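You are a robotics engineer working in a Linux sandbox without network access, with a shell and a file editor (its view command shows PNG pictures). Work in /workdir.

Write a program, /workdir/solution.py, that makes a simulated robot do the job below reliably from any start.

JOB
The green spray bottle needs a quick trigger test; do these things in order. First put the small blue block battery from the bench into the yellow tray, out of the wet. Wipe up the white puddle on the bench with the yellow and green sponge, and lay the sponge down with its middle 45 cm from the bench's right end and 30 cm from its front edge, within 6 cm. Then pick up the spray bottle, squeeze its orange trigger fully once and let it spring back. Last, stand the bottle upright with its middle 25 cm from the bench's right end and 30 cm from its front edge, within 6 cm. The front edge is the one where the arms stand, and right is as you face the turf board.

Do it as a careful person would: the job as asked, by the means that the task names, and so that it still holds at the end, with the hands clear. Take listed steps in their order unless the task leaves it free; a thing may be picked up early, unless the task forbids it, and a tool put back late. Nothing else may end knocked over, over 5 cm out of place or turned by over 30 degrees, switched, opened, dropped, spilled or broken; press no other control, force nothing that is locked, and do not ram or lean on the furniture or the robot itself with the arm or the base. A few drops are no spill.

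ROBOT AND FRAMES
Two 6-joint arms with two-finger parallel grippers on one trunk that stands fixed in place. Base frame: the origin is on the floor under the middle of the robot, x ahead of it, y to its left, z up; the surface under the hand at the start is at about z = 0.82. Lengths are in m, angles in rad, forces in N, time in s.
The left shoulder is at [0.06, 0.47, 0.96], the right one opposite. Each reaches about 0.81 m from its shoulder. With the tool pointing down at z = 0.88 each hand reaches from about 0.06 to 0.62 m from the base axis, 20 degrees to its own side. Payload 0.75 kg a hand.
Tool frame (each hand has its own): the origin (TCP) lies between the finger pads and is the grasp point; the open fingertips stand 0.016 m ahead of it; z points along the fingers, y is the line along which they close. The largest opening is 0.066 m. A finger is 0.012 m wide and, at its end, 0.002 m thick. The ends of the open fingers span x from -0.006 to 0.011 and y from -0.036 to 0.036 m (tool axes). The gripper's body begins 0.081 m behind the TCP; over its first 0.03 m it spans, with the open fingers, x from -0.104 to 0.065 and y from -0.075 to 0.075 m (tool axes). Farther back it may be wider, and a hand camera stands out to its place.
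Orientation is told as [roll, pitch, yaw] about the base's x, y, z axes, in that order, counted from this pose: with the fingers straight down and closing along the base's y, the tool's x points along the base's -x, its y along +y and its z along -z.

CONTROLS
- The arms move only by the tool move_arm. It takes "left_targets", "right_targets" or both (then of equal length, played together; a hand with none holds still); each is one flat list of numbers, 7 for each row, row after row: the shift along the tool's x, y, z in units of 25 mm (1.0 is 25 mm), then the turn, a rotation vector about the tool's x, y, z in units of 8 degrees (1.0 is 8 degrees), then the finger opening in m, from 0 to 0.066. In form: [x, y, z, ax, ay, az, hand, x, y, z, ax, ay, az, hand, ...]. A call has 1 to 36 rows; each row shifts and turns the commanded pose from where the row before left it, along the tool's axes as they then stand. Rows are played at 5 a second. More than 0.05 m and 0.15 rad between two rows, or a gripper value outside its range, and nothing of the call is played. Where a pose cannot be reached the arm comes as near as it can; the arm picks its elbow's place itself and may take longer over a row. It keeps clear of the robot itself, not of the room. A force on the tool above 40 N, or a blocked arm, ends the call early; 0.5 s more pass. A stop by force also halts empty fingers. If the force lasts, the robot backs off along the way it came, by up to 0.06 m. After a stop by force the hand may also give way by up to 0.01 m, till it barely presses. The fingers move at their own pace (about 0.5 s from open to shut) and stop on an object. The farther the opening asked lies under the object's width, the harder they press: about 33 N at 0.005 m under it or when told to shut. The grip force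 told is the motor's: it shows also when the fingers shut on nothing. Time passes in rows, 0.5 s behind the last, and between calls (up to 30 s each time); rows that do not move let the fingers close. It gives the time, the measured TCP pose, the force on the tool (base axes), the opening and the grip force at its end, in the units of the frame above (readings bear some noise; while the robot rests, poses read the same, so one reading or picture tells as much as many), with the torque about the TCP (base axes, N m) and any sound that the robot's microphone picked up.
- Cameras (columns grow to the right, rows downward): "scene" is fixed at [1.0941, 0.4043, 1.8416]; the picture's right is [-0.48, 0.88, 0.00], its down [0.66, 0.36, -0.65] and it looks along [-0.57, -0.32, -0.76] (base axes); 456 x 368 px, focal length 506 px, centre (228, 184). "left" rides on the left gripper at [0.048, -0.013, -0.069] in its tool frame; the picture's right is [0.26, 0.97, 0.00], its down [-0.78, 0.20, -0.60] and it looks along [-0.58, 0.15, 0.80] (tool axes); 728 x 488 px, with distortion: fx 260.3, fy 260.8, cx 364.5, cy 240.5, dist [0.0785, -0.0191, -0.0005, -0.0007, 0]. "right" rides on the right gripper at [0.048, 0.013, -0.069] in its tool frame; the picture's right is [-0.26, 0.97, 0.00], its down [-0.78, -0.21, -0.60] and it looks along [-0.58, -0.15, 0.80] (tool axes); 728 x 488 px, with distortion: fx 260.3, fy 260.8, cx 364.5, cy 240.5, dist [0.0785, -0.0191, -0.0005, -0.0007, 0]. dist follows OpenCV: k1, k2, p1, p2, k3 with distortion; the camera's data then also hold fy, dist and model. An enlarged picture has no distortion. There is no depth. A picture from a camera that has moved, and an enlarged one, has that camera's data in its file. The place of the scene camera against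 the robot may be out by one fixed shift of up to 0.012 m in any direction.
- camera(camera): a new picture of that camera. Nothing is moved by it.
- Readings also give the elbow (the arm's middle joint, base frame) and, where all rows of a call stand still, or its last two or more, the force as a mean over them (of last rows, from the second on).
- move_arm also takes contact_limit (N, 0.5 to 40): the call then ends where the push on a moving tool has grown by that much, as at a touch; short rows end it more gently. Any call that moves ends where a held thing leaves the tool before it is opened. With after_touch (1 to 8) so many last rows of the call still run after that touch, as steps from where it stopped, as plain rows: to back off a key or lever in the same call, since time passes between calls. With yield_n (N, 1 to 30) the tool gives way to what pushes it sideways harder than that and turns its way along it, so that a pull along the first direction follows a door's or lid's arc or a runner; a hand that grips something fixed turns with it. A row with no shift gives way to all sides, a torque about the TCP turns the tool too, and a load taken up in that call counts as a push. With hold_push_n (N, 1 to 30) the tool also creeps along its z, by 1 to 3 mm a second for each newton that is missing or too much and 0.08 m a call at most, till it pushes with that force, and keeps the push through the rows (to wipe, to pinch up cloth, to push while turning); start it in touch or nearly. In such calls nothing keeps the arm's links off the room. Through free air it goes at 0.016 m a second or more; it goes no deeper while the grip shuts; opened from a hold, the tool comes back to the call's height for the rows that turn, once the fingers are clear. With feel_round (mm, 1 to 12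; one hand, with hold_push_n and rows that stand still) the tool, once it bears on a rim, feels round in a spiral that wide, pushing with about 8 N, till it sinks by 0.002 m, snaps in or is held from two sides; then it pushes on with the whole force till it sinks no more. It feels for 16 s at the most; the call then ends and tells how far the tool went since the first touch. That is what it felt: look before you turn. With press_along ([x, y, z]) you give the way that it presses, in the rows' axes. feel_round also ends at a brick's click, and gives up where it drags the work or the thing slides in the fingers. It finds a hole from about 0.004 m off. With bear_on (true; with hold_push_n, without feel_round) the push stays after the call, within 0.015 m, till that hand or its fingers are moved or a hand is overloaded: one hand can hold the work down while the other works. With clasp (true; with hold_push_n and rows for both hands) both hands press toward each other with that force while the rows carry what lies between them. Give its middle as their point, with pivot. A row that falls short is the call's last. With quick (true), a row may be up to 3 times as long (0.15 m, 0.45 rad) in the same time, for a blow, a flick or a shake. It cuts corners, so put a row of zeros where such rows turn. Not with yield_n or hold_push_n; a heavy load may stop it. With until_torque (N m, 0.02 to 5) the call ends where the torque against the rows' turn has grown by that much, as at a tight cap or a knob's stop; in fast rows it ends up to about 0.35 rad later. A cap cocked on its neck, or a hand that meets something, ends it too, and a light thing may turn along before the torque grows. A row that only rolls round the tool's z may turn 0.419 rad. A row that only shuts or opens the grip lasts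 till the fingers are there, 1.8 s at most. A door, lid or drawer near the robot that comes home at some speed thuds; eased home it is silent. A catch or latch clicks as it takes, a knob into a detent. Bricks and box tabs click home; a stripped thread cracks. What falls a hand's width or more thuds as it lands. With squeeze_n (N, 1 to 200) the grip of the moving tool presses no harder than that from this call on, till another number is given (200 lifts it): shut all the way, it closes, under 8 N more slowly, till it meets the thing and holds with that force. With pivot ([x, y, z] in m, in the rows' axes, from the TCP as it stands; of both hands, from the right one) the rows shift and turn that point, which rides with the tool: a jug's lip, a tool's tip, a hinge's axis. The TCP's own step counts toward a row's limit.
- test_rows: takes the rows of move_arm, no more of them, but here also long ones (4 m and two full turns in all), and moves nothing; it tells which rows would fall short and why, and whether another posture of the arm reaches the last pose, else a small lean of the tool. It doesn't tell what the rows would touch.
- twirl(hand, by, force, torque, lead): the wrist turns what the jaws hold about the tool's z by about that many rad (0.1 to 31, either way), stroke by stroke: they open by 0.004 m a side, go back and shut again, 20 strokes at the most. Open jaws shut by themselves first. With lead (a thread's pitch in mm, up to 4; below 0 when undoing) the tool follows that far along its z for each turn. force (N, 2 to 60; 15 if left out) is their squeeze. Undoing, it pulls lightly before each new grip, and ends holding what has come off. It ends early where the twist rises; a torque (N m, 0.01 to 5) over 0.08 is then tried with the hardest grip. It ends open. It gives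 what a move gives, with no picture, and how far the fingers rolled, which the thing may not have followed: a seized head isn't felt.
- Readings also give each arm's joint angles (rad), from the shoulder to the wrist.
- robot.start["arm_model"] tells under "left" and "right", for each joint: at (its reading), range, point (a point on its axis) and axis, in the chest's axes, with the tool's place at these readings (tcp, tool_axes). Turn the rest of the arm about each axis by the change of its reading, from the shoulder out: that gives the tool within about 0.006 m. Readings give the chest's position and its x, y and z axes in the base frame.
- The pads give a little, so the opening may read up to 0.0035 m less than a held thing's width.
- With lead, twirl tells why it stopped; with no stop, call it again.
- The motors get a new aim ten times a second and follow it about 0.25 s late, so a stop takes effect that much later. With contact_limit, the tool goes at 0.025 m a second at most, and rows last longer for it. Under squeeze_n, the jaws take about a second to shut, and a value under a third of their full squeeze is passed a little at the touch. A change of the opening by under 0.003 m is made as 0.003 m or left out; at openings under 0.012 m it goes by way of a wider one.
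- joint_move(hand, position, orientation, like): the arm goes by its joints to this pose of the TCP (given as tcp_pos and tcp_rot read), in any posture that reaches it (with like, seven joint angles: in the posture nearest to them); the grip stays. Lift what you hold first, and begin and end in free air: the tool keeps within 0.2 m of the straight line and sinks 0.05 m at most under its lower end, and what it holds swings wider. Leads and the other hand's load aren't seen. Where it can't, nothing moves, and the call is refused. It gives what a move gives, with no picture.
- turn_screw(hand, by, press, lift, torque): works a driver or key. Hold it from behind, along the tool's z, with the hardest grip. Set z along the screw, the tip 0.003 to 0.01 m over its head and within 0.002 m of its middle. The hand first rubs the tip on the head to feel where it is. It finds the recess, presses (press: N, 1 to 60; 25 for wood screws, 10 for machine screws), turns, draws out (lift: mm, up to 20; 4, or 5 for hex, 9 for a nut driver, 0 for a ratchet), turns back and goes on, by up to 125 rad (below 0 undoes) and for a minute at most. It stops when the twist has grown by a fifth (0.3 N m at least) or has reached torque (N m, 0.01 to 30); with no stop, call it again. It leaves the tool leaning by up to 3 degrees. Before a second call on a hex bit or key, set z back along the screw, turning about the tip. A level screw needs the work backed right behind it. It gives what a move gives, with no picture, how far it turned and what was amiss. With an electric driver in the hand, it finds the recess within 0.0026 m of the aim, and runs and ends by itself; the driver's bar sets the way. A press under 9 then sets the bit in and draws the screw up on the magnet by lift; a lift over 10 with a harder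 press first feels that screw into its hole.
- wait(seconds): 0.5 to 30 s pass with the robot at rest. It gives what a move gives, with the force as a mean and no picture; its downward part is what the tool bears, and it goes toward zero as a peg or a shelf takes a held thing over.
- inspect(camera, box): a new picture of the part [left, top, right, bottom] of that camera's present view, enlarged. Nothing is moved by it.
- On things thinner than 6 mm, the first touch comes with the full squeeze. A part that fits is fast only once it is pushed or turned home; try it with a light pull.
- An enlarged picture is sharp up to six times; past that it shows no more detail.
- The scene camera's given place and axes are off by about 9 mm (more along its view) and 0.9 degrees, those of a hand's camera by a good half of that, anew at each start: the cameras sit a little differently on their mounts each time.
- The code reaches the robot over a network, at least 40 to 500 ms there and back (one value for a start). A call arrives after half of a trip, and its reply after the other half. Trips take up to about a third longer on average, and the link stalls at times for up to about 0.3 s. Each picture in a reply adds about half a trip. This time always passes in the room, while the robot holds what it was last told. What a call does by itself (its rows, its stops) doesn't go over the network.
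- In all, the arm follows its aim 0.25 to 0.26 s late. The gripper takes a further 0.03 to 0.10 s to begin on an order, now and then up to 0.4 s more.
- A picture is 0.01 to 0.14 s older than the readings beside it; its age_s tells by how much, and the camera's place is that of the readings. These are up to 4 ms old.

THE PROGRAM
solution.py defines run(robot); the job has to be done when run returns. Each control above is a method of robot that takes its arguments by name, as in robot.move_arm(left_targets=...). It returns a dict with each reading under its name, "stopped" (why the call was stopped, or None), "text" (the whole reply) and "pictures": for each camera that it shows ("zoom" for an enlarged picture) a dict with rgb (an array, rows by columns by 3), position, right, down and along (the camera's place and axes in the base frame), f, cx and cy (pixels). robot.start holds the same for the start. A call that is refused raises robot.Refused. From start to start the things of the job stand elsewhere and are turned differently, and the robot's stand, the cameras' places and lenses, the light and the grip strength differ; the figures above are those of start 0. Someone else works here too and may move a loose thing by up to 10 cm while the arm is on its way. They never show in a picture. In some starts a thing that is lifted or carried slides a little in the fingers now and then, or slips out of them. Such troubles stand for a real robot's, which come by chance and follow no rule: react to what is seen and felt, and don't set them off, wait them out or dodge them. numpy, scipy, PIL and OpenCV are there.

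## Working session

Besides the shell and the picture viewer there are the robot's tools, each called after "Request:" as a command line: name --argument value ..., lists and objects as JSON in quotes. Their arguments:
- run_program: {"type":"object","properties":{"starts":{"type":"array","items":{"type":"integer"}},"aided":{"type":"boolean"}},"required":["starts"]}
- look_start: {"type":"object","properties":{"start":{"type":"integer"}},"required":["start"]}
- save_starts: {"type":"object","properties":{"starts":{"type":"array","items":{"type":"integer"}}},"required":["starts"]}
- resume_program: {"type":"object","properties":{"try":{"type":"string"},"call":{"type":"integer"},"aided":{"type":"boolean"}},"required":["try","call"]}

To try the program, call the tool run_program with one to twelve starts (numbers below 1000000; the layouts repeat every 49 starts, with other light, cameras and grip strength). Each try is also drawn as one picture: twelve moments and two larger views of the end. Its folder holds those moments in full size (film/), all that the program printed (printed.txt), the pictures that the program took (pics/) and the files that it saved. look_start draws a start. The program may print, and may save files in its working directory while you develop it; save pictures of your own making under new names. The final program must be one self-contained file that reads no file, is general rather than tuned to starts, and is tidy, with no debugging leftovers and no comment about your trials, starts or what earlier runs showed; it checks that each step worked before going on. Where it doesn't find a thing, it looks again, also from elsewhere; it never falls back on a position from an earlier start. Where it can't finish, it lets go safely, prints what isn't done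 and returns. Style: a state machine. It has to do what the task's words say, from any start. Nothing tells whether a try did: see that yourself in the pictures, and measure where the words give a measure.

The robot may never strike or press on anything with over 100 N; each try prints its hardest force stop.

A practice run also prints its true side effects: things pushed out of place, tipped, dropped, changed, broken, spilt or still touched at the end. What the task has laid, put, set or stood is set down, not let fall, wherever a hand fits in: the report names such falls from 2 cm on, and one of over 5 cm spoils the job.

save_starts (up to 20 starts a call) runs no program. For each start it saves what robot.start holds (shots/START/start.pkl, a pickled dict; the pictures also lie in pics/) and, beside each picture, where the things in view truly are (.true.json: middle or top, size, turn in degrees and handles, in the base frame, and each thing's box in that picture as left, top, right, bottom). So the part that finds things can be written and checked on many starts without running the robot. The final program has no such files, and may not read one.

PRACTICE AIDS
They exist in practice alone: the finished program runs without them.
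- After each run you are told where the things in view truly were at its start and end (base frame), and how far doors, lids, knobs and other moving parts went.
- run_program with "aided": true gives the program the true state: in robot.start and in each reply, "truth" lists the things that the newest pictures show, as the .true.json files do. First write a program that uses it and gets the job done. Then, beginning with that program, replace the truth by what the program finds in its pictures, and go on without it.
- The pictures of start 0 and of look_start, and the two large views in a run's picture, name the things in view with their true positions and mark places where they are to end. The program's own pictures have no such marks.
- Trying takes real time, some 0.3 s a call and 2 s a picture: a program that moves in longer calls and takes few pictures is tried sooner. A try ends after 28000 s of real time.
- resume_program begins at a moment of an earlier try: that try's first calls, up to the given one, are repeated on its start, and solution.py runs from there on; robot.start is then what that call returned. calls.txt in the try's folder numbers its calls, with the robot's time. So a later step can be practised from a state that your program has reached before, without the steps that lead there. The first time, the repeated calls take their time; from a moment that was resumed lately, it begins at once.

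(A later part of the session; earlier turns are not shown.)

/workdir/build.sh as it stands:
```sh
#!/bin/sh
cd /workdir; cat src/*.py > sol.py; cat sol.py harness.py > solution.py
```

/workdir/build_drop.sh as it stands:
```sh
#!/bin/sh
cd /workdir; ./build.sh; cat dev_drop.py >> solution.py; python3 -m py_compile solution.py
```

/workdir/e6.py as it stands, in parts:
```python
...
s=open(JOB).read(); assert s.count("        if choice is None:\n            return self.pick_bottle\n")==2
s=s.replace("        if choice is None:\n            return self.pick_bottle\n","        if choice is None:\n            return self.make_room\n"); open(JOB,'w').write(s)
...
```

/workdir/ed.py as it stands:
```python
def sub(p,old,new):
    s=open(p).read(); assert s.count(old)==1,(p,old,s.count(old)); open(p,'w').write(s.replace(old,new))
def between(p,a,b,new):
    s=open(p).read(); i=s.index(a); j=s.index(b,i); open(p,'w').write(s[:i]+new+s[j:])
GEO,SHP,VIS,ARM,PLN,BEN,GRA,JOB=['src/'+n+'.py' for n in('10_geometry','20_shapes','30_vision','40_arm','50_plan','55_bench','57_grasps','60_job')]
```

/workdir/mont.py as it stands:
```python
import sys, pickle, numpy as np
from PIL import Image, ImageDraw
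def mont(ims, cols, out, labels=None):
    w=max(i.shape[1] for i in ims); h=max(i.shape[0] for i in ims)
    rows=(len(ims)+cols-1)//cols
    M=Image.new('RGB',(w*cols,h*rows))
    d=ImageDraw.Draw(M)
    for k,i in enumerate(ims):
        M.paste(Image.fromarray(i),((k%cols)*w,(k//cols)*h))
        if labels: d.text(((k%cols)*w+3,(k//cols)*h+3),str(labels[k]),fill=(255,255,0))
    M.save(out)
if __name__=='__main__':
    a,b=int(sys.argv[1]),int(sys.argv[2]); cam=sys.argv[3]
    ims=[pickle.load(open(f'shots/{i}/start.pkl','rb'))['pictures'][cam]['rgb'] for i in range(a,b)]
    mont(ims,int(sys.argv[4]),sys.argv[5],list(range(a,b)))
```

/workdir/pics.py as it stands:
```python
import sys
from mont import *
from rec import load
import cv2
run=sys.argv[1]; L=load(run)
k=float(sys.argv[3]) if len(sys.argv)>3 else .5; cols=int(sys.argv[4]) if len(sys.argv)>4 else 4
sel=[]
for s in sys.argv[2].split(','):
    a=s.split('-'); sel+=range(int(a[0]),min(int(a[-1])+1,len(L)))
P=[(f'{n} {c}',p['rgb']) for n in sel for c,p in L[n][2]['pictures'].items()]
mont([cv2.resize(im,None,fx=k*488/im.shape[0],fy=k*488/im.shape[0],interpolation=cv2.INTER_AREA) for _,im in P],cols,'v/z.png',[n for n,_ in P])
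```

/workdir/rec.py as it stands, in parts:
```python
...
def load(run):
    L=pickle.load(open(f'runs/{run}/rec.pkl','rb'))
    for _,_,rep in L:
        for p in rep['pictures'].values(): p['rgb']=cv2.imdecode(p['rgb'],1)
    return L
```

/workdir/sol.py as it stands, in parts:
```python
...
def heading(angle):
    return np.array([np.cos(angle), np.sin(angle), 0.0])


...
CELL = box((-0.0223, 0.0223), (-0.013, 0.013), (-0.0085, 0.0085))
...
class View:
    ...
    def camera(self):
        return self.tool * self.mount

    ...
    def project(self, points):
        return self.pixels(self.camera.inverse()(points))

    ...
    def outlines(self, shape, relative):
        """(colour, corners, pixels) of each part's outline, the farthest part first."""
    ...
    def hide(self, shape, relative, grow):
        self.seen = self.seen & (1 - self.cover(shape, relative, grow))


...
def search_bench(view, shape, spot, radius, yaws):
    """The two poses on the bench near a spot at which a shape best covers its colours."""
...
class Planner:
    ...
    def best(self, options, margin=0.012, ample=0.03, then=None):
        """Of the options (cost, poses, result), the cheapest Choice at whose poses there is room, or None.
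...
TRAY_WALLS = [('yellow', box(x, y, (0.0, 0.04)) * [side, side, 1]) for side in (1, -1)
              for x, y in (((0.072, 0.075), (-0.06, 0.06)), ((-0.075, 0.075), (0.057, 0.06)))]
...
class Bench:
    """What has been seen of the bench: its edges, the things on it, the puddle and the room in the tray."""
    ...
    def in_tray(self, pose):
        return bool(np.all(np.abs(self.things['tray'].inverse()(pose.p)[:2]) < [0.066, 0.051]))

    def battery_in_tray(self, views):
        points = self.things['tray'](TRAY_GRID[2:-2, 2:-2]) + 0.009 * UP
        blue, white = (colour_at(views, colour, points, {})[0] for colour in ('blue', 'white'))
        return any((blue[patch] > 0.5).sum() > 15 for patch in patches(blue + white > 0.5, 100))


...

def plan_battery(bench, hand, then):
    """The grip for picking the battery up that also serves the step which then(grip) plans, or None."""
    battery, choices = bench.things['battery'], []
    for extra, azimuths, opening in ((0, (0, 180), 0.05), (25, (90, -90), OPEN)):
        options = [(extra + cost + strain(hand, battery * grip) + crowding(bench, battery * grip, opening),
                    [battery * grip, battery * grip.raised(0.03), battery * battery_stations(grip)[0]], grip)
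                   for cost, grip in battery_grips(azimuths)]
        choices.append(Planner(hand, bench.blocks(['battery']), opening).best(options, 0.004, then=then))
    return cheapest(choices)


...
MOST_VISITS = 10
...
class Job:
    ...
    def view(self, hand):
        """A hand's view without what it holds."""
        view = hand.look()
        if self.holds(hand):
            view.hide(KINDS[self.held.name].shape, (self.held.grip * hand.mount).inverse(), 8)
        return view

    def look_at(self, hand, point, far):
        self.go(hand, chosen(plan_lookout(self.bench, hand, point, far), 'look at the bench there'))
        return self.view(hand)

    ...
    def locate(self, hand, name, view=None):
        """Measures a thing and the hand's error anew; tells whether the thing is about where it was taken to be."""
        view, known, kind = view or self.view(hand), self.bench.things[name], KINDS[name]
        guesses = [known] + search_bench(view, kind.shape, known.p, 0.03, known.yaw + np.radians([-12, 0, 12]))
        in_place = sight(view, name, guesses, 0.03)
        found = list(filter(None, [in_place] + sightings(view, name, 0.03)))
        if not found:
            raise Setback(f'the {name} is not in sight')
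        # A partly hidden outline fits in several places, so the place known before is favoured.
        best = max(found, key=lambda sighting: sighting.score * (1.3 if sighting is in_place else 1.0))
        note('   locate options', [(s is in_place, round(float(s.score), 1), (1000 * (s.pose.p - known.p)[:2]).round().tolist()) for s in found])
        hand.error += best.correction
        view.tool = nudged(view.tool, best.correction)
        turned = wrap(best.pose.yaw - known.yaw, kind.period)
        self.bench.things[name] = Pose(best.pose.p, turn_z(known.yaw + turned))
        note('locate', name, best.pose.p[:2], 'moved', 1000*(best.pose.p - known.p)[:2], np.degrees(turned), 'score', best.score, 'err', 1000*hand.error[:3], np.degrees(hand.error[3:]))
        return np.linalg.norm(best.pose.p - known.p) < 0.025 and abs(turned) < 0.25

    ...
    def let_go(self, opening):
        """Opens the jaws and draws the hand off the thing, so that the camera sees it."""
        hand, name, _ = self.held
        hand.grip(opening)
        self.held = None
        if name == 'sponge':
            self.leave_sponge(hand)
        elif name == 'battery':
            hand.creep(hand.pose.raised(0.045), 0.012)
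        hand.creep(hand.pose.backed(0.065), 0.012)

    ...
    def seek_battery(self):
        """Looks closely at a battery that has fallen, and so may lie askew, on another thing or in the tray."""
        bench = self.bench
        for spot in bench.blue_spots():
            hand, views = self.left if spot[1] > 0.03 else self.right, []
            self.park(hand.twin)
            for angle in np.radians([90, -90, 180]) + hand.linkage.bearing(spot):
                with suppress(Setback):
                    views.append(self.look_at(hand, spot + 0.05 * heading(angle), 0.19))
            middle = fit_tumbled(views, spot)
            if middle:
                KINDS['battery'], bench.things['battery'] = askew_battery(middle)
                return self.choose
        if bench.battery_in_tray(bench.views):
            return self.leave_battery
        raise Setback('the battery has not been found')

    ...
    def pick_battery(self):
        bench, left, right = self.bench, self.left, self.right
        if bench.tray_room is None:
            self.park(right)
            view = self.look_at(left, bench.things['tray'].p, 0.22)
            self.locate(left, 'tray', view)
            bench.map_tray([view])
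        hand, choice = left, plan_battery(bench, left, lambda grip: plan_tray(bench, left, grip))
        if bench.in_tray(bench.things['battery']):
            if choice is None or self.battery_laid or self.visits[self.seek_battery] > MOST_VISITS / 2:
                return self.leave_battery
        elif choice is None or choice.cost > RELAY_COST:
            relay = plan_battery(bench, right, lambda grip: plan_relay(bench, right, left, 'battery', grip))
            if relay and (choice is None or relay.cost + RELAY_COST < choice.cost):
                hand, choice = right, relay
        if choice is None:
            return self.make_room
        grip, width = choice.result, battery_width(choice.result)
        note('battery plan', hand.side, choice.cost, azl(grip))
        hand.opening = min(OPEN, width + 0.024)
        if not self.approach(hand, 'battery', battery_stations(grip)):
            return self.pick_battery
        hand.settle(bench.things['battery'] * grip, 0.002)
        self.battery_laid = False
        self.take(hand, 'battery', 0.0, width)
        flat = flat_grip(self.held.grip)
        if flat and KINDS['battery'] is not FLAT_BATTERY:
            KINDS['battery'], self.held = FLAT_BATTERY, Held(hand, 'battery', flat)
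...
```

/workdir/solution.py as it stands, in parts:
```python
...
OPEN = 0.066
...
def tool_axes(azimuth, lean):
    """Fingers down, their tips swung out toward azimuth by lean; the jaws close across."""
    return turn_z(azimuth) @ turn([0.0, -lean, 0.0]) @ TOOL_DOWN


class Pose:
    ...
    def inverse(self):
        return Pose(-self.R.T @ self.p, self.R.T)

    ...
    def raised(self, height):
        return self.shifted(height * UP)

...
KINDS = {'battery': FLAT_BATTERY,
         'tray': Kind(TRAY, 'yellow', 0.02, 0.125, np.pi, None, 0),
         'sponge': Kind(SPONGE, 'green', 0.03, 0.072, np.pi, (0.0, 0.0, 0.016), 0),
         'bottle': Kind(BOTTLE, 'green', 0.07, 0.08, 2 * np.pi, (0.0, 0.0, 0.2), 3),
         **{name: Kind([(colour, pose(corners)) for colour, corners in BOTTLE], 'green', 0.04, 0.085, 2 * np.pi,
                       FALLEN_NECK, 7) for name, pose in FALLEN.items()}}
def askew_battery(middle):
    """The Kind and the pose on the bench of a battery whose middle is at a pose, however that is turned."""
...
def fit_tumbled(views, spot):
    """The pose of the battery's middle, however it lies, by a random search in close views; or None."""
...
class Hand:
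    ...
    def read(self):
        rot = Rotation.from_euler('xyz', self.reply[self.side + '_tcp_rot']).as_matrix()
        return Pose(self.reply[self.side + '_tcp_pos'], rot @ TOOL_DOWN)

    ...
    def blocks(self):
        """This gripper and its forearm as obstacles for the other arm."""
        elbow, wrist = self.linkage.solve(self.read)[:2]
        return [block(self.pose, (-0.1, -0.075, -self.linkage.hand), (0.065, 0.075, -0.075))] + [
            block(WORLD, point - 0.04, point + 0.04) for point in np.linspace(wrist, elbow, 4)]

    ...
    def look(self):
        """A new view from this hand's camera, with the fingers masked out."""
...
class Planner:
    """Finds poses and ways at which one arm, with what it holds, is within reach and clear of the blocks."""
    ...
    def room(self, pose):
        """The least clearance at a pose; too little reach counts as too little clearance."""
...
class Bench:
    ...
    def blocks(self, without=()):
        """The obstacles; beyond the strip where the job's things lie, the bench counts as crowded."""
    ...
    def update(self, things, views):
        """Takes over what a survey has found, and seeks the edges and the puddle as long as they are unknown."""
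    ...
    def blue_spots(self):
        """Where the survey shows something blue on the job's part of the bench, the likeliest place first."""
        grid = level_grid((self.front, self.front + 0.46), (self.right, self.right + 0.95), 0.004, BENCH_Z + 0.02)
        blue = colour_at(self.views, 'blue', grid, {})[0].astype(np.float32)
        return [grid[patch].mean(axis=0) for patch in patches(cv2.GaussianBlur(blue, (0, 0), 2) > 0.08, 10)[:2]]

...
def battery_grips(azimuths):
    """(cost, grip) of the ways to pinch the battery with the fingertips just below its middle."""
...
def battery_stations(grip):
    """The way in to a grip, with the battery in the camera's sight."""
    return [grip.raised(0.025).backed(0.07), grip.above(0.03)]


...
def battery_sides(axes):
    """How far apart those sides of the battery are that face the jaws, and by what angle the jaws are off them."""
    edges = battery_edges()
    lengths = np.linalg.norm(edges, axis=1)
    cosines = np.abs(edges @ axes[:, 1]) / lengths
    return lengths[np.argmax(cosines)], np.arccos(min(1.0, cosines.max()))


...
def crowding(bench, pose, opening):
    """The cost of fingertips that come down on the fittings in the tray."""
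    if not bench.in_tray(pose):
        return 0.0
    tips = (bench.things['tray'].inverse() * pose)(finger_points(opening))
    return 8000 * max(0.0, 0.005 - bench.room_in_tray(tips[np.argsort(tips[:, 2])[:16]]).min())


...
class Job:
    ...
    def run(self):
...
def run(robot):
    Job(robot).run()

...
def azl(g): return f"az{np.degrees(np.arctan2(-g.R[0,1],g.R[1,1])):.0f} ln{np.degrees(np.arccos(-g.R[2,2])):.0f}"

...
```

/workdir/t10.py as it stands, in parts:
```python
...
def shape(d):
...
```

View /workdir/v/z.png

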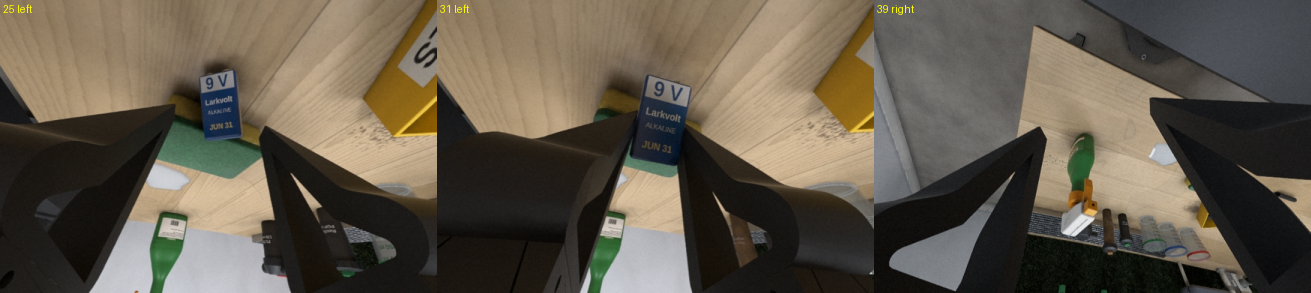

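```bash
cd /workdir; python3 pics.py 036_start213 50-54 0.85 2; cat src/50_plan.py
```

```text
# ---------------------------------------------------------------- planning

def block(pose, low, high):
    """An obstacle: a box between two corners in a pose's frame."""
    low, high = np.array(low, float), np.array(high, float)
    return pose((low + high) / 2), pose.R, (high - low) / 2


def blocks_of(shape, pose):
    return [block(pose, corners.min(axis=0), corners.max(axis=0)) for _, corners in shape]


def points_of(shape):
    return np.vstack([lattice(*zip(corners.min(axis=0), corners.max(axis=0)), 0.035) for _, corners in shape])


def distance(points, blocks):
    """From each point to the nearest block; below zero inside one."""
    middles, axes, halves = (np.array(column) for column in zip(*blocks))
    outside = np.abs((points - middles[:, None]) @ axes) - halves[:, None]
    return (np.linalg.norm(np.maximum(outside, 0), axis=2) + np.minimum(outside.max(axis=2), 0)).min(axis=0)


Choice = namedtuple('Choice', 'cost result')


def cheapest(choices):
    return min(filter(None, choices), key=lambda choice: choice.cost, default=None)


def both(first, second):
    """The cost of two steps together, if both are possible."""
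    return first and second and Choice(first.cost + second.cost, first.result)


class Planner:
    """Finds poses and ways at which one arm, with what it holds, is within reach and clear of the blocks."""

    def __init__(self, hand, blocks, opening, load=()):
        self.hand, self.blocks = hand, blocks
        self.points = np.vstack([GRIPPER_BODY, finger_points(opening), np.reshape(load, (-1, 3))])

    def room(self, pose):
        """The least clearance at a pose; too little reach counts as too little clearance."""
        linkage, read = self.hand.linkage, self.hand.as_read(pose)
        reach = 3 * linkage.slack(read) + 0.012
        if reach < -0.03:
            return reach
        elbow, wrist = linkage.solve(read)[:2]
        arm = np.vstack([np.linspace(pose([0, 0, -0.13]), pose([0, 0, -linkage.hand]), 3),
                         np.linspace(wrist, elbow, 7)])
        points = pose(self.points)
        gaps = distance(np.vstack([arm, points]), self.blocks)
        return min(reach, gaps[:len(arm)].min() - 0.052, gaps[len(arm):].min(),
                   points[:len(GRIPPER_BODY), 2].min() - BENCH_Z)

    def best(self, options, margin=0.012, ample=0.03, then=None):
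        """Of the options (cost, poses, result), the cheapest Choice at whose poses there is room, or None.

        Each millimetre short of ample room adds one to the cost, and a stretched arm adds to it. With then,
        which plans the step that follows from a result, that step has to be possible too, and its cost is added.
        Half of the margin is a reserve for after the grasp, when the grip may prove other than planned.
        """
        choices = []
        if self.hand.holding:
            margin /= 2
        for cost, poses, result in sorted(options, key=lambda option: option[0]):
            if not then and any(choice.cost <= cost for choice in choices):
                break
            room = ample
            for pose in poses:
                room = min(room, self.room(pose)) if room >= margin else room
            if room >= margin:
                stretch = max(0.9, *map(self.hand.linkage.stretch, poses))
                choices.append(Choice(cost + 1000 * (ample - room) + 15000 * (stretch - 0.9) ** 2, result))
        if then:
            firsts, choices = sorted(choices, key=lambda choice: choice.cost), []
            for first in firsts:
                if len(choices) > 9 or any(choice.cost <= first.cost for choice in choices):
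                    break
                later = then(first.result)
                choices += [Choice(first.cost + later.cost, first.result)] if later else []
        return cheapest(choices)

    def spare(self, path, ends, enough):
        """By how much a path has more room than it needs; near its ends it may have as little as they do."""
        least = np.inf
        for start, end in zip(path, path[1:]):
            way, angle = self.hand.linkage.between(start, end)
            count = int(max(np.linalg.norm(end.p - start.p) / 0.02, angle / 0.12)) + 1
            for share in np.arange(1, count + 1) / count:
                pose = way(share)
                need = min(0.028, *(room - 0.002 + 0.2 * np.linalg.norm(pose.p - at.p) for at, room in ends))
                least = min(least, self.room(pose) - need)
                if least < enough:
                    return least
        return least

    def route(self, goal):
        """The poses of a short way from where the hand is to the goal."""
        start = self.hand.pose
        paths = [[]]
        for height in (0.03, 0.06, 0.1, 0.15, 0.22):
            level = max(start.p[2], goal.p[2]) + height - 0.03
            firsts = (start.raised(height), start.above(height), start.raised(level - start.p[2]))
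            lasts = (goal.raised(height), goal.above(height), goal.raised(level - goal.p[2]))
            paths += [[pose] for pose in firsts + lasts] + [list(pair) for pair in zip(firsts, lasts)]
        way, random = self.hand.linkage.between(start, goal)[0], np.random.default_rng(0)
        for _ in range(150):
            via = way(random.uniform()).shifted(random.uniform([-0.2, -0.2, 0.0], [0.1, 0.2, 0.2]) * random.uniform())
            paths += [[via], [start.above(0.06), via, goal.above(0.06)]]
        paths = [[start] + path + [goal] for path in paths]
        paths.sort(key=lambda path: np.linalg.norm(np.diff([pose.p for pose in path], axis=0), axis=1).sum())
        ends = [(pose, self.room(pose)) for pose in (start, goal)]
        best, most = None, -0.016
        for path in paths:
            spare = self.spare(path, ends, most)
            if spare > most:
                best, most = path[1:], spare
            if most >= 0:
                break
        if best is None:
            raise Setback(f'the {self.hand.side} arm has no free way')
        return best

    def go(self, goal, pace=0.03):
        self.hand.move(*self.route(goal), pace=pace)
```

View /workdir/v/z.png

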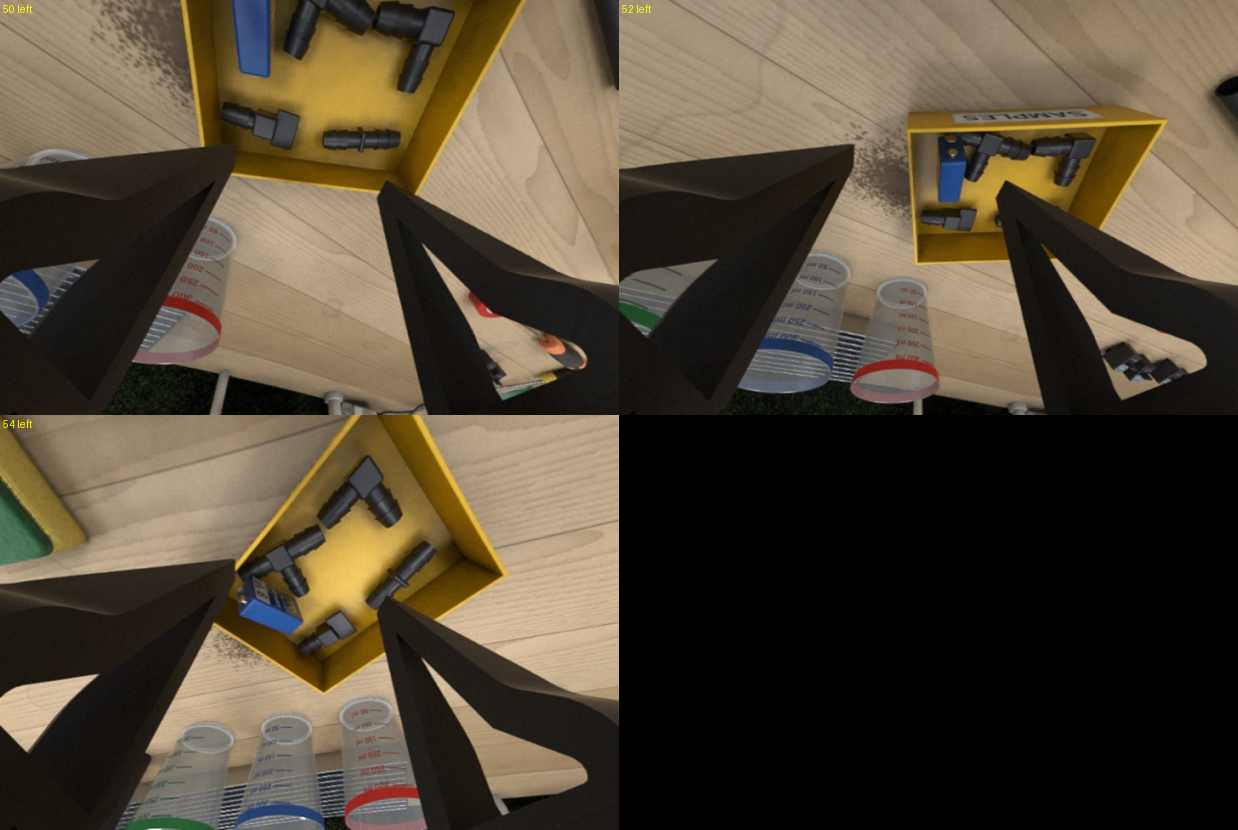

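```bash
cd /workdir; cat replay.py; cat rec.py; cat t46.py | head -40
```

```text
from dev import *
from rec import load
class Replay:
    """hands back the recorded replies"""
    Refused=RuntimeError
    def __init__(s,L): s.L=L; s.start=L[0][2]; s.n=0
    def camera(s,camera): return s.L[s.n][2]
def views_of(run,upto):
    L=load(run); R=Replay(L); H={h:Hand(R,h) for h in('left','right')}; V={H['right']:[],H['left']:[]}
    for n,(name,kw,rep) in enumerate(L[:upto+1]):
        R.n=n
        if name in('move_arm','joint_move'):
            for h in H.values(): h.reply=rep
        elif name=='camera' and kw['camera']!='scene':
            h=H[kw['camera']]; V[h].append(h.look()); V[h][-1].n=n
    return H,V
def surveyed(run,upto):
    H,V=views_of(run,upto); allv=sum(V.values(),[])
    groups={k:agreeing(sum((sightings(v,k,.06) for v in allv),[]),KINDS[k].period) for k in KINDS}
    err,things=adjust(V,{k:g for k,g in groups.items() if g},.06)
    return H,allv,things,groups
import pickle, cv2, numpy as np
def load(run):
    L=pickle.load(open(f'runs/{run}/rec.pkl','rb'))
    for _,_,rep in L:
        for p in rep['pictures'].values(): p['rgb']=cv2.imdecode(p['rgb'],1)
    return L
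import sys, re, pickle
from off import *
import off
from rec import load
from mont import mont
class Replay:
    Refused=RuntimeError
    def __init__(s,L): s.L=L; s.start=L[0][2]; s.n=0
    def camera(s,camera): return s.L[s.n][2]
def cases(run, most=1):
    """close views before each 'tumbled' line, with the hand's error of the survey before"""
    L=load(run); R=Replay(L); H={h:Hand(R,h) for h in('left','right')}; cams=[]; out=[]; errs=None
    def look(n):
        R.n=n; h=H[L[n][1]['camera']]; h.reply=next(L[k][2] for k in range(n,-1,-1) if L[k][0]!='camera'); return h.look()
    for l in open(f'runs/{run}/log.txt'):
        m=re.match(r'\s+#(\d+) camera',l)
        if m and 'scene' not in l:
            cams.append(int(m[1]))
            if not H[L[cams[-1]][1]['camera']].mount_found: look(cams[-1])
        if l.startswith('survey'):
            errs=eval(l[l.rindex('[['):]); cams=[]
            for h,e in zip(('right','left'),errs): H[h].error=np.r_[0,0,e[0],np.radians(e[1:4])]
        if l.startswith('tumbled') and len(out)<most:
            out.append(([look(n) for n in cams[-3:]], np.array(re.findall(r'\[(.*?)\]',l)[0].split(),float)))
    return out
def crop(v, im, p, r=48, k=2):
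    c=np.round(v.project(p)).astype(int); im=cv2.copyMakeBorder(im,r,r,r,r,cv2.BORDER_CONSTANT)
    return cv2.resize(im[c[1]:c[1]+2*r,c[0]:c[0]+2*r],None,fx=k,fy=k,interpolation=cv2.INTER_CUBIC)
if __name__=='__main__':
    C={s:cases(f'032_start{s}')[0] for s in (1,2,3,4,6,7,9,17)}; pickle.dump(C,open('/tmp/tumb.pkl','wb')); ims=[]
    for s,(V,spot) in C.items():
        for v in V[:2]:
            ims.append(crop(v,np.clip(v.rgb,0,255).astype(np.uint8),spot,40))
            ims.append(crop(v,np.dstack([(255*v.colour[c]).astype(np.uint8) for c in('white','print','blue')]),spot,40))
    mont(ims,8,'v/z.png')
```

```bash
cd /workdir; cat > t49.py <<'EOF'
# replays a harness run with its own solution.py up to a call, leaving the Job for experiments
import sys, re, numpy as np
from rec import load
class Stop(BaseException): pass
class Tape:
    Refused=RuntimeError
    def __init__(s,L,upto): s.L=L; s.start=L[0][2]; s.n=0; s.upto=upto
    def __getattr__(s,name):
        def call(**kw):
            s.n+=1
            if s.n>s.upto: raise Stop
            assert s.L[s.n][0]==name,(s.n,name,s.L[s.n][0])
            return s.L[s.n][2]
        return call
def job_at(run,upto,src=None):
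    G={}; text=open(src or f'runs/{run}/solution.py').read()
    exec(text,G); G['note']=lambda *a: None
    job=G['Job'](Tape(load(run),upto))
    try: job.run()
    except Stop: pass
    return job,G
EOF
cat > t50.py <<'EOF'
from t49 import *
job,G=job_at('036_start213',54); globals().update(G)
b,hand=job.bench,job.left
spot=b.blue_spots()[0]
import pickle
L=load('036_start213')
# the battery as fitted
views=[]
for n in (50,52,54):
    hand.reply=L[n-1][2]; hand.robot=Tape(L,999); hand.robot.n=n-1; views.append(hand.look())
mid=fit_tumbled(views,spot); KINDS['battery'],b.things['battery']=askew_battery(mid)
bat=b.things['battery']; print(b.things['tray'].inverse()(bat(KINDS['battery'].shape[0][1])).round(3))
for az in ((0,180),(90,-90)):
  w=battery_sides(tool_axes(np.radians(az[0]),0))
  for play in (.024,.016,.012,.008):
    op=min(OPEN,w[0]+play); P=Planner(hand,b.blocks(['battery']),op)
    r=[(min(P.room(p) for p in [bat*g,bat*g.raised(.03),bat*battery_stations(g)[0]]),c,azl(g),crowding(b,bat*g,op)) for c,g in battery_grips(az)]
    print(az,w,play,sorted(r,reverse=True)[:3])
EOF
python3 t50.py
```

```text
stow_battery: the left arm stopped in row 10 (left hand): the held thing left the tool; the commanded pose is now the measured one
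the battery fell into the tray and could not be set down anew
[[-0.04   0.049  0.026]
 [-0.057  0.049  0.028]
 [-0.038  0.033  0.047]
 [-0.055  0.033  0.049]
 [-0.043  0.013  0.   ]
 [-0.06   0.012  0.002]
 [-0.041 -0.003  0.021]
 [-0.057 -0.003  0.023]]
(0, 180) (np.float64(0.01699999999999999), np.float64(0.10278117935326735)) 0.024 [(np.float64(0.0007684574976070863), np.float64(48.92053549497546), 'az180 ln35', np.float32(40.0)), (np.float64(0.000765626278060465), np.float64(43.92053549497546), 'az180 ln30', np.float32(40.0)), (np.float64(0.0007628234813465535), np.float64(38.92053549497546), 'az180 ln25', np.float32(40.0))]
(0, 180) (np.float64(0.01699999999999999), np.float64(0.10278117935326735)) 0.016 [(np.float64(0.003076243455241783), np.float64(88.14723122221555), 'az156 ln40', np.float32(40.0)), (np.float64(0.0028035246995276215), np.float64(83.14723122221555), 'az156 ln35', np.float32(40.0)), (np.float64(0.0028035246995276215), np.float64(83.14723122221547), 'az24 ln35', np.float32(40.0))]
(0, 180) (np.float64(0.01699999999999999), np.float64(0.10278117935326735)) 0.012 [(np.float64(0.0035299263233277926), np.float64(88.14723122221555), 'az156 ln40', np.float32(40.0)), (np.float64(0.003384288636952169), np.float64(93.14723122221555), 'az156 ln45', np.float32(40.0)), (np.float64(0.00311612510197882), np.float64(83.14723122221547), 'az24 ln35', np.float32(40.0))]
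(0, 180) (np.float64(0.01699999999999999), np.float64(0.10278117935326735)) 0.008 [(np.float64(0.004694293886687105), np.float64(88.14723122221555), 'az156 ln40', np.float32(40.0)), (np.float64(0.0042151602899827036), np.float64(83.14723122221555), 'az156 ln35', np.float32(40.0)), (np.float64(0.004190523603730878), np.float64(93.14723122221555), 'az156 ln45', np.float32(40.0))]
(90, -90) (np.float64(0.04459999999999997), np.float64(0.6255830104706613)) 0.024 []
(90, -90) (np.float64(0.04459999999999997), np.float64(0.6255830104706613)) 0.016 []
(90, -90) (np.float64(0.04459999999999997), np.float64(0.6255830104706613)) 0.012 []
(90, -90) (np.float64(0.04459999999999997), np.float64(0.6255830104706613)) 0.008 []
```

```bash
cd /workdir; cat > e17.py <<'EOF'
from ed import *
sub(GRA, """def plan_battery(bench, hand, then):
    \"\"\"The grip for picking the battery up that also serves the step which then(grip) plans, or None.\"\"\"
    battery, choices = bench.things['battery'], []
    for extra, azimuths, opening in ((0, (0, 180), 0.05), (25, (90, -90), OPEN)):
""", """def battery_opening(bench, width):
    \"\"\"How far the jaws open to go round the battery; in the tray there is little room.\"\"\"
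    return min(OPEN, width + (0.014 if bench.in_tray(bench.things['battery']) else 0.024))


def plan_battery(bench, hand, then):
    \"\"\"The grip for picking the battery up that also serves the step which then(grip) plans, or None.\"\"\"
    battery, choices = bench.things['battery'], []
    margin = 0.001 if bench.in_tray(battery) else 0.004
    for extra, azimuths in ((0, (0, 180)), (25, (90, -90))):
        opening = battery_opening(bench, battery_sides(tool_axes(np.radians(azimuths[0]), 0.0))[0])
""")
sub(GRA, ".best(options, 0.004, then=then))\n    return cheapest", ".best(options, margin, then=then))\n    return cheapest")
sub(JOB, "hand.opening = min(OPEN, width + 0.024)", "hand.opening = battery_opening(bench, width)")
EOF
python3 e17.py; ./build_drop.sh; sed -n 105,122p runs/036_start213/calls.txt
```

```text
105 167.5 s move_arm
106 168.9 s move_arm
107 170.6 s move_arm
108 170.7 s camera
109 173.9 s move_arm
110 175.5 s move_arm
111 177.8 s move_arm
112 180.6 s move_arm
113 181.3 s joint_move
114 182.2 s joint_move
115 183.8 s move_arm
116 183.8 s camera
117 186.8 s move_arm
118 186.9 s camera
119 189.4 s move_arm
120 189.4 s camera
121 192.9 s move_arm
122 194.9 s move_arm
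```

Request:
resume_program --try "036_start213" --call 114

```text
start 213: the program ran to its end; ended at 346 s after 113 calls; force stops 0; side effects: battery new was dropped, not set down; sponge was laid on the spill, not wiped over it; block battery was let fall 9 cm into its place; picture: runs/037_start213/film.png
truly, at the start (base frame, m): block battery middle [0.516, -0.091, 0.828], turned -19.0 degrees; samples tray middle [0.514, 0.284, 0.84], turned -57.0 degrees; sponge middle [0.408, 0.098, 0.836]; bench top top [0.615, 0.32, 0.82], turned -90.0 degrees; small spray bottle trigger middle [0.405, -0.281, 1.0], turned to -0.0 degrees (shut 0.0, open 20.0); small spray bottle middle [0.436, -0.284, 0.932], turned -6.0 degrees; barbed tee middle [0.51, 0.248, 0.831], turned -57.0 degrees; barbed elbow middle [0.474, 0.304, 0.831], turned -58.0 degrees; filter head middle [0.7, -0.18, 0.917], turned -90.0 degrees; sprinkler cap with the brown nozzle middle [0.705, -0.085, 0.946], turned -90.0 degrees; barbed end stop middle [0.56, 0.267, 0.831], turned -67.0 degrees; pipe offcut middle [0.38, 0.4, 0.828], turned -90.0 degrees; barbed joiner middle [0.525, 0.326, 0.831], turned -49.0 degrees; sprinkler riser with the brown nozzle middle [0.705, -0.085, 0.9], slid to -0.0 (shut 0.0, open 0.08)
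truly, at the end (base frame, m): block battery middle [0.543, 0.224, 0.836], turned 110.0 degrees; samples tray middle [0.515, 0.28, 0.84], turned -57.0 degrees; sponge middle [0.408, 0.097, 0.836]; bench top top [0.615, 0.32, 0.82], turned -90.0 degrees; small spray bottle trigger middle [0.405, -0.281, 1.0], turned to -0.0 degrees (shut 0.0, open 20.0); small spray bottle middle [0.436, -0.284, 0.932], turned -6.0 degrees; pipe offcut middle [0.38, 0.4, 0.828], turned -90.0 degrees; barbed elbow middle [0.474, 0.301, 0.831], turned -57.0 degrees; barbed joiner middle [0.525, 0.323, 0.831], turned -49.0 degrees; barbed tee middle [0.506, 0.227, 0.831], turned -55.0 degrees; barbed end stop middle [0.56, 0.264, 0.831], turned -67.0 degrees
truly, parts that move: small spray bottle trigger turns from 0 (shut) to 20 (open) degrees: -0 at the start, -0 to -0 on the way, -0 at the end; sprinkler riser with the brown nozzle slides from 0 (shut) to 80 (open) mm: -0 at the start, -0 to -0 on the way, -0 at the end; sprinkler riser with the green nozzle slides from 0 (shut) to 45 (open) mm: -0 at the start, -0 to -0 on the way, -0 at the end
pick_battery: the battery is not in sight
pick_battery: the battery is not in sight
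pick_battery: the battery is not in sight
not done: put the battery into the tray
not done: wipe up the puddle
not done: lay the sponge in its place
not done: squeeze the trigger
not done: stand the bottle in its place
```

```bash
cd /workdir; cat runs/037_start213/log.txt | cut -c1-220 | grep -v "camera {" | head -90; 
```

```text
  #1 183.1 l 3  [0.2707, 0.3983, 1.1172] F [9.1, -0.4, 7.9] w 0.066 0.1 
  #2 184.3 r 3  [0.2726, -0.3979, 1.114] F [5.6, 3.5, 6.9] w 0.066 0.0 
  #3 185.8 r 5  [0.2475, -0.3352, 1.0999] F [-6.1, -5.4, -9.0] w 0.066 0.0 
  #5 188.6 r 8  [0.4222, -0.2215, 1.1359] F [-15.6, -8.7, -12.9] w 0.066 0.1 
  #7 190.9 r 5  [0.3027, -0.1449, 1.1259] F [11.2, 14.5, 10.0] w 0.066 0.1 
  #9 194.1 r 9  [0.2725, -0.3982, 1.1205] F [9.3, 5.0, 8.3] w 0.066 0.1 
  #10 196.1 l 7  [0.2544, 0.2004, 1.0979] F [-7.8, 11.0, -10.5] w 0.066 0.0 
  #12 198.8 l 7  [0.4494, 0.2753, 1.0856] F [-14.8, 7.6, -8.7] w 0.066 0.0 
survey {'tray': [0.515, 0.286, 123.025], 'sponge': [0.408, 0.101, -1.938], 'bottle': [0.444, -0.282, 173.446]} [18.9, 34.4, 32.1, 0.0, 1.1] 0.238 -0.45 (736, [0.38, -0.046]) [[0.0028, -0.1, 2.1, -2.5, True], [0.0024, 3.1
  #14 201.4 l 7  [0.5463, 0.293, 0.9313] F [-20.0, 5.7, -1.9] w 0.066 0.0 
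  #16 203.1 l 4  [0.5108, 0.2078, 0.9312] F [-5.6, 4.9, 1.2] w 0.066 0.1 
  #18 204.4 l 3  [0.507, 0.2568, 0.9342] F [-21.2, 9.2, -5.0] w 0.066 0.1 
tumbled [0.542 0.225 0.854] [0.547 0.224 0.841] [0.183 0.961 0.206] 0.055
  #20 207.1 l 2  [0.5127, 0.296, 0.946] F [6.6, -2.9, -4.9] w 0.066 0.0 
   locate options [(True, 11.7, [0.0, -3.0]), (False, 11.2, [0.0, -4.0])]
locate tray [0.515 0.282] moved [ 0.1 -3.2] 1.1 score 11.7 err [1.6 0.9 1.7] [ 4.4 -2.9 -0.3]
battery plan left 37.6 az180 ln15
  #22 210.6 l 10  [0.5293, 0.2114, 0.9446] F [-20.1, 13.8, -4.9] w 0.043 0.0 
   locate options [(False, 3.6, [0.0, 16.0])]
locate battery [0.548 0.239] moved [ 0.3 15.7] 177.6 score 3.6 err [1.6 0.9 5.1] [ 4.5 -2.8 -0.3]
  #24 212.2 l 4  [0.5231, 0.2066, 0.9842] F [-11.6, 8.4, -8.5] w 0.043 0.1 
battery plan left 98.4 az-90 ln15
  #25 216.2 l 14  [0.5321, 0.2525, 0.9405] F [-11.9, 3.0, -2.8] w 0.061 0.1 
   locate options [(True, 2.3, [1.0, -17.0]), (False, 4.9, [1.0, -15.0])]
locate battery [0.548 0.224] moved [  0.7 -15.1] -175.2 score 4.9 err [ 1.6  0.9 -2.2] [ 2.9 -4.6 -0.3]
  #27 217.8 l 4  [0.5248, 0.2571, 0.9705] F [-3.7, -0.3, -10.7] w 0.061 0.0 
battery plan left 38.8 az180 ln20
  #28 221.8 l 14  [0.5242, 0.2073, 0.9471] F [-19.8, 14.4, -5.8] w 0.043 0.1 
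   locate options [(False, 3.2, [-6.0, 8.0])]
locate battery [0.542 0.232] moved [-6.   8.2] 174.6 score 3.2 err [1.6 0.9 5. ] [ 3.  -4.8 -0.3]
  #30 223.4 l 4  [0.5159, 0.202, 0.9823] F [-8.1, 6.4, -9.3] w 0.043 0.1 
battery plan left 101.1 az-90 ln15
  #31 227.3 l 14  [0.5269, 0.2468, 0.9413] F [-19.3, 7.0, -4.3] w 0.061 0.0 
   locate options [(True, 2.2, [9.0, -13.0]), (False, 4.7, [8.0, -11.0])]
locate battery [0.551 0.221] moved [  8.3 -10.9] -175.2 score 4.7 err [ 1.6  0.9 -2.6] [ 1.5 -6.1 -0.3]
  #33 228.9 l 4  [0.5204, 0.2519, 0.971] F [-3.0, 0.5, -9.5] w 0.061 0.0 
battery plan left 35.0 az180 ln20
  #34 233.0 l 14  [0.5271, 0.2043, 0.9468] F [-21.4, 15.7, -6.0] w 0.043 0.1 
   locate options [(False, 3.7, [1.0, 14.0])]
locate battery [0.552 0.235] moved [ 1.3 14. ] 177.2 score 3.7 err [1.6 0.9 7.6] [ 1.8 -6.9 -0.3]
  #36 234.6 l 4  [0.5194, 0.1968, 0.9907] F [-18.2, 13.7, -9.6] w 0.043 0.1 
battery plan left 104.5 az-90 ln15
  #37 238.5 l 14  [0.5365, 0.2492, 0.9393] F [-21.3, 7.2, -4.2] w 0.061 0.1 
   locate options [(True, 1.9, [3.0, -19.0]), (False, 4.8, [1.0, -16.0])]
locate battery [0.553 0.219] moved [  1.3 -16.2] -178.0 score 4.8 err [ 1.6  0.9 -1.6] [ 0.5 -7.6 -0.3]
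  #39 240.1 l 4  [0.5301, 0.2528, 0.9694] F [-3.2, 0.3, -9.3] w 0.061 0.1 
battery plan left 31.8 az180 ln20
  #40 244.0 l 14  [0.5299, 0.2025, 0.9462] F [-22.7, 16.4, -6.1] w 0.043 0.0 
SETBACK pick_battery the battery is not in sight
  #42 245.6 l 3  [0.5302, 0.2022, 0.946] F [-23.9, 16.0, -6.1] w 0.066 0.0 
  #43 247.5 l 7  [0.5227, 0.1924, 1.0038] F [-17.0, 10.9, -9.8] w 0.066 0.0 
  #44 250.6 l 12  [0.2703, 0.3973, 1.1195] F [9.9, -3.8, 6.4] w 0.066 0.0 
  #45 252.2 r 5  [0.244, -0.3345, 1.0994] F [-6.8, -6.2, -9.4] w 0.066 0.0 
  #47 255.3 r 9  [0.4424, -0.2084, 1.0851] F [-14.5, -9.5, -8.1] w 0.066 0.0 
  #49 257.8 r 6  [0.316, -0.1253, 1.074] F [12.0, 14.7, 7.3] w 0.066 0.0 
  #51 261.1 r 10  [0.2733, -0.3996, 1.1175] F [8.6, 3.5, 7.0] w 0.066 0.1 
  #52 263.1 l 7  [0.2535, 0.2018, 1.0997] F [-8.4, 10.9, -10.2] w 0.066 0.0 
  #54 265.8 l 7  [0.4436, 0.2749, 1.0858] F [-15.6, 8.3, -8.8] w 0.066 0.1 
survey {'tray': [0.52, 0.284, 122.301], 'sponge': [0.41, 0.101, 177.071], 'bottle': [0.444, -0.282, 173.238]} [12.6, 38.7, 19.1, 0.0, 0.0] 0.238 -0.45 (736, [0.38, -0.046]) [[0.0026, -0.0, 2.2, -3.2, True], [0.0013, 3.7,
  #56 268.3 l 7  [0.55, 0.2873, 0.9314] F [-19.8, 6.1, -2.2] w 0.066 0.0 
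  #58 269.9 l 4  [0.5151, 0.2042, 0.9328] F [-19.4, 10.2, -4.6] w 0.066 0.1 
  #60 271.2 l 3  [0.5117, 0.2552, 0.9349] F [-20.6, 7.8, -4.5] w 0.066 0.1 
tumbled [0.543 0.226 0.853] [0.548 0.225 0.841] [ 0.217 -0.951 -0.219] 0.054
battery plan left 81.8 az16 ln35
  #62 277.0 l 15  [0.5175, 0.1881, 0.9348] F [-18.9, 18.3, -4.0] w 0.035 0.1 
SETBACK pick_battery the battery is not in sight
  #64 278.5 l 3  [0.5179, 0.1877, 0.9352] F [-2.2, 1.5, 2.2] w 0.066 0.1 
  #65 280.5 l 7  [0.5073, 0.1733, 0.9859] F [-12.5, 13.4, -9.1] w 0.066 0.1 
  #66 283.7 l 13  [0.267, 0.3963, 1.1176] F [6.3, -2.4, 3.6] w 0.066 0.1 
  #67 285.3 r 5  [0.2448, -0.3349, 1.0997] F [-6.8, -6.5, -10.0] w 0.066 0.0 
  #69 288.4 r 9  [0.4438, -0.2046, 1.0863] F [-15.0, -9.9, -9.9] w 0.066 0.0 
  #71 290.9 r 6  [0.3158, -0.1203, 1.0768] F [12.4, 15.1, 7.7] w 0.066 0.0 
  #73 294.3 r 10  [0.2747, -0.3937, 1.1181] F [8.6, 4.4, 6.6] w 0.066 0.1 
  #74 296.3 l 7  [0.2562, 0.2003, 1.096] F [-7.9, 11.2, -10.0] w 0.066 0.0 
  #76 299.1 l 7  [0.4432, 0.2724, 1.085] F [-14.5, 7.6, -8.1] w 0.066 0.1 
survey {'tray': [0.517, 0.285, 122.624], 'sponge': [0.409, 0.101, -2.383], 'bottle': [0.443, -0.283, 173.267]} [19.9, 37.4, 22.3, 1.2, 1.2] 0.238 -0.45 (736, [0.38, -0.046]) [[0.0025, -0.0, 2.1, -3.0, True], [0.002, 3.5,
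  #78 301.7 l 7  [0.5496, 0.2852, 0.9301] F [-18.9, 6.3, -3.0] w 0.066 0.1 
  #80 303.2 l 4  [0.5111, 0.2021, 0.9262] F [13.0, -6.8, 3.2] w 0.066 0.2 
  #82 304.6 l 3  [0.5064, 0.2556, 0.9339] F [-21.4, 9.0, -4.2] w 0.066 0.0 
tumbled [0.543 0.226 0.854] [0.549 0.225 0.843] [-0.672  0.657  0.342] 0.054
battery plan left 53.4 az172 ln15
  #84 309.1 l 8  [0.526, 0.2183, 0.9485] F [-7.9, 4.2, -2.0] w 0.045 0.2 
   locate options [(True, 1.5, [-4.0, 5.0])]
locate battery [0.546 0.23 ] moved [-3.6  5.3] 16.5 score 1.5 err [2.8 1.4 2.9] [ 3.2 -4.5 -0.4]
  #86 310.6 l 4  [0.5172, 0.2164, 0.977] F [-2.5, 1.9, -9.7] w 0.045 0.0 
battery plan left 116.1 az164 ln10
  #87 312.0 l 2  [0.5278, 0.2212, 0.9533] F [-22.2, 12.4, -6.9] w 0.036 0.0 
SETBACK pick_battery the battery is not in sight
  #89 313.6 l 3  [0.5287, 0.2205, 0.9531] F [-18.7, 11.5, -5.0] w 0.066 0.0 
  #90 315.8 l 8  [0.5261, 0.2184, 1.0026] F [-13.7, 8.3, -10.4] w 0.066 0.1 
```

```bash
cd /workdir; ls -d runs/0[12]* runs/031* | sed 's/_start.*//' | sort | uniq -c | tr '\n' ' '; echo; grep -H "left the\|slid" runs/01[5-9]*/printed.txt runs/02[0-5]*/printed.txt runs/031*/printed.txt | sed 's/runs.//; s/.printed.txt//; s/; the commanded.*//' | cut -c1-140
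```

```text
      1 runs/010       1 runs/011       1 runs/012       1 runs/013       1 runs/014       1 runs/015       6 runs/016       1 runs/017       1 runs/018       8 runs/019       6 runs/020      12 runs/021      12 runs/022      11 runs/023      11 runs/024      12 runs/025      11 runs/026       3 runs/027       7 runs/028       8 runs/029      12 runs/031 
016_start0:pick_sponge: the left arm stopped: stopped in row 2 (left hand): the held thing left the tool
016_start0:pick_sponge: the left arm stopped: stopped in row 3 (left hand): the held thing left the tool
019_start10:pick_battery: the left arm stopped in row 6 (left hand): the held thing left the tool
019_start34:pick_sponge: the left arm stopped in row 2 (left hand): the held thing left the tool
019_start5:pick_sponge: the left arm stopped in row 2 (left hand): the held thing left the tool
020_start34:squeeze_trigger: the left arm stopped in row 3 (left hand): the held thing left the tool
020_start7:pick_sponge: the sponge has left the fingers
021_start114:stow_battery: the left arm stopped in row 16 (left hand): the held thing left the tool
021_start116:pick_bottle: the bottle has left the fingers
021_start117:pick_battery: the left arm stopped in row 6 (left hand): the held thing left the tool
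021_start118:pick_sponge: the sponge has left the fingers
022_start132:stow_battery: the left arm stopped in row 4 (left hand): the held thing left the tool
022_start132:put_bottle_aside: the right arm stopped in row 10 (right hand): the held thing left the tool
024_start132:stow_battery: the left arm stopped in row 6 (left hand): the held thing left the tool
024_start132:stow_battery: the left arm stopped in row 6 (left hand): the held thing left the tool
024_start132:pick_bottle: the bottle has slid down in the fingers
024_start145:pick_bottle: the bottle has slid down in the fingers
024_start151:pick_bottle: the bottle has slid down in the fingers
025_start156:squeeze_trigger: the bottle has slid down in the fingers
025_start156:put_by: the bottle has left the fingers
025_start158:pick_sponge: the sponge has left the fingers
025_start161:pick_battery: the right arm stopped in row 6 (right hand): the held thing left the tool
025_start161:pick_battery: the battery has left the fingers
031_start213:pick_battery: the battery has left the fingers
031_start213:stow_battery: the left arm stopped in row 10 (left hand): the held thing left the tool
031_start215:squeeze_trigger: the bottle has slid down in the fingers
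031_start216:squeeze_trigger: the bottle has slid down in the fingers
031_start219:wipe: the left arm stopped in row 5 (left hand): the held thing left the tool
031_start223:stow_battery: the left arm stopped in row 8 (left hand): the held thing left the tool
```

```bash
cd /workdir; cat > e18.py <<'EOF'
from ed import *
sub(BEN, """    def battery_in_tray(self, views):""", """    def hide_walls(self, view, spot):
        \"\"\"Masks those walls of the tray that stand between the camera and a spot.\"\"\"
        tray = self.things['tray']
        for wall in TRAY_WALLS:
            outward = wall[1].mean(axis=0) * [1, 1, 0]
            if np.prod((tray.inverse()([view.camera.p, spot]) - outward) @ outward) < 0:
                view.hide([wall], view.camera.inverse() * tray, 3)

    def battery_in_tray(self, views):""")
sub(JOB, """                    views.append(self.look_at(hand, spot + 0.05 * heading(angle), 0.19))
""", """                    views.append(self.look_at(hand, spot + 0.05 * heading(angle), 0.19))
                    bench.hide_walls(views[-1], spot)
""")
sub(JOB, """        guesses = [known] + search_bench(""", """        if name == 'battery':
            self.bench.hide_walls(view, known.p)
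        guesses = [known] + search_bench(""")
sub(JOB, "self.visits[self.seek_battery] > MOST_VISITS / 2:", "self.visits[self.pick_battery] >= MOST_VISITS:")
EOF
python3 e18.py; ./build_drop.sh; cat > t51.py <<'EOF'
from t49 import *
from mont import mont
import cv2
run='037_start213'
job,G0=job_at(run,19)
G={}; exec(open('sol.py').read(),G); globals().update(G); G['note']=print
b,hand=job.bench,job.left
spot=b.blue_spots()[0]; print(spot)
L=load(run); ims=[]
def draw(v, shape, rel):
    im = np.ascontiguousarray(np.clip(v.rgb, 0, 255).astype(np.uint8)); im[v.seen==0]//=2
    for _, _, px in v.outlines(shape, rel): cv2.polylines(im, [np.round(px).astype(np.int32)], True, (255, 0, 0), 1)
    return im
def crop(v, im, p, r=70, k=1.5):
    c=np.round(v.project(p)).astype(int); im=cv2.copyMakeBorder(im,r,r,r,r,cv2.BORDER_CONSTANT)
    return cv2.resize(im[c[1]:c[1]+2*r,c[0]:c[0]+2*r],None,fx=k,fy=k,interpolation=cv2.INTER_CUBIC)
for mask in (0,1):
    views=[]
    for n in (15,17,19,23,26,41):
        hand.reply=L[n-1][2]; hand.robot=Tape(L,999); hand.robot.n=n-1; views.append(hand.look())
        if mask: Bench.hide_walls(b,views[-1],spot)
    mid=fit_tumbled(views[:3],spot)
    ims+=[crop(v,draw(v,[('label',CELL)],v.camera.inverse()*mid),mid.p) for v in views]
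mont(ims,6,'v/z.png')
EOF
python3 t51.py
```

```text
[0.54721739 0.2275942  0.84      ]Traceback (most recent call last):
  File "/workdir/t51.py", line 9, in <module>
    L=load(run); ims=[]
  File "/workdir/rec.py", line 3, in load
    L=pickle.load(open(f'runs/{run}/rec.pkl','rb'))
                  ~~~~^^^^^^^^^^^^^^^^^^^^^^^^^^^^
FileNotFoundError: [Errno 2] No such file or directory: 'runs/<function run at 0x7f361bce2480>/rec.pkl'
```

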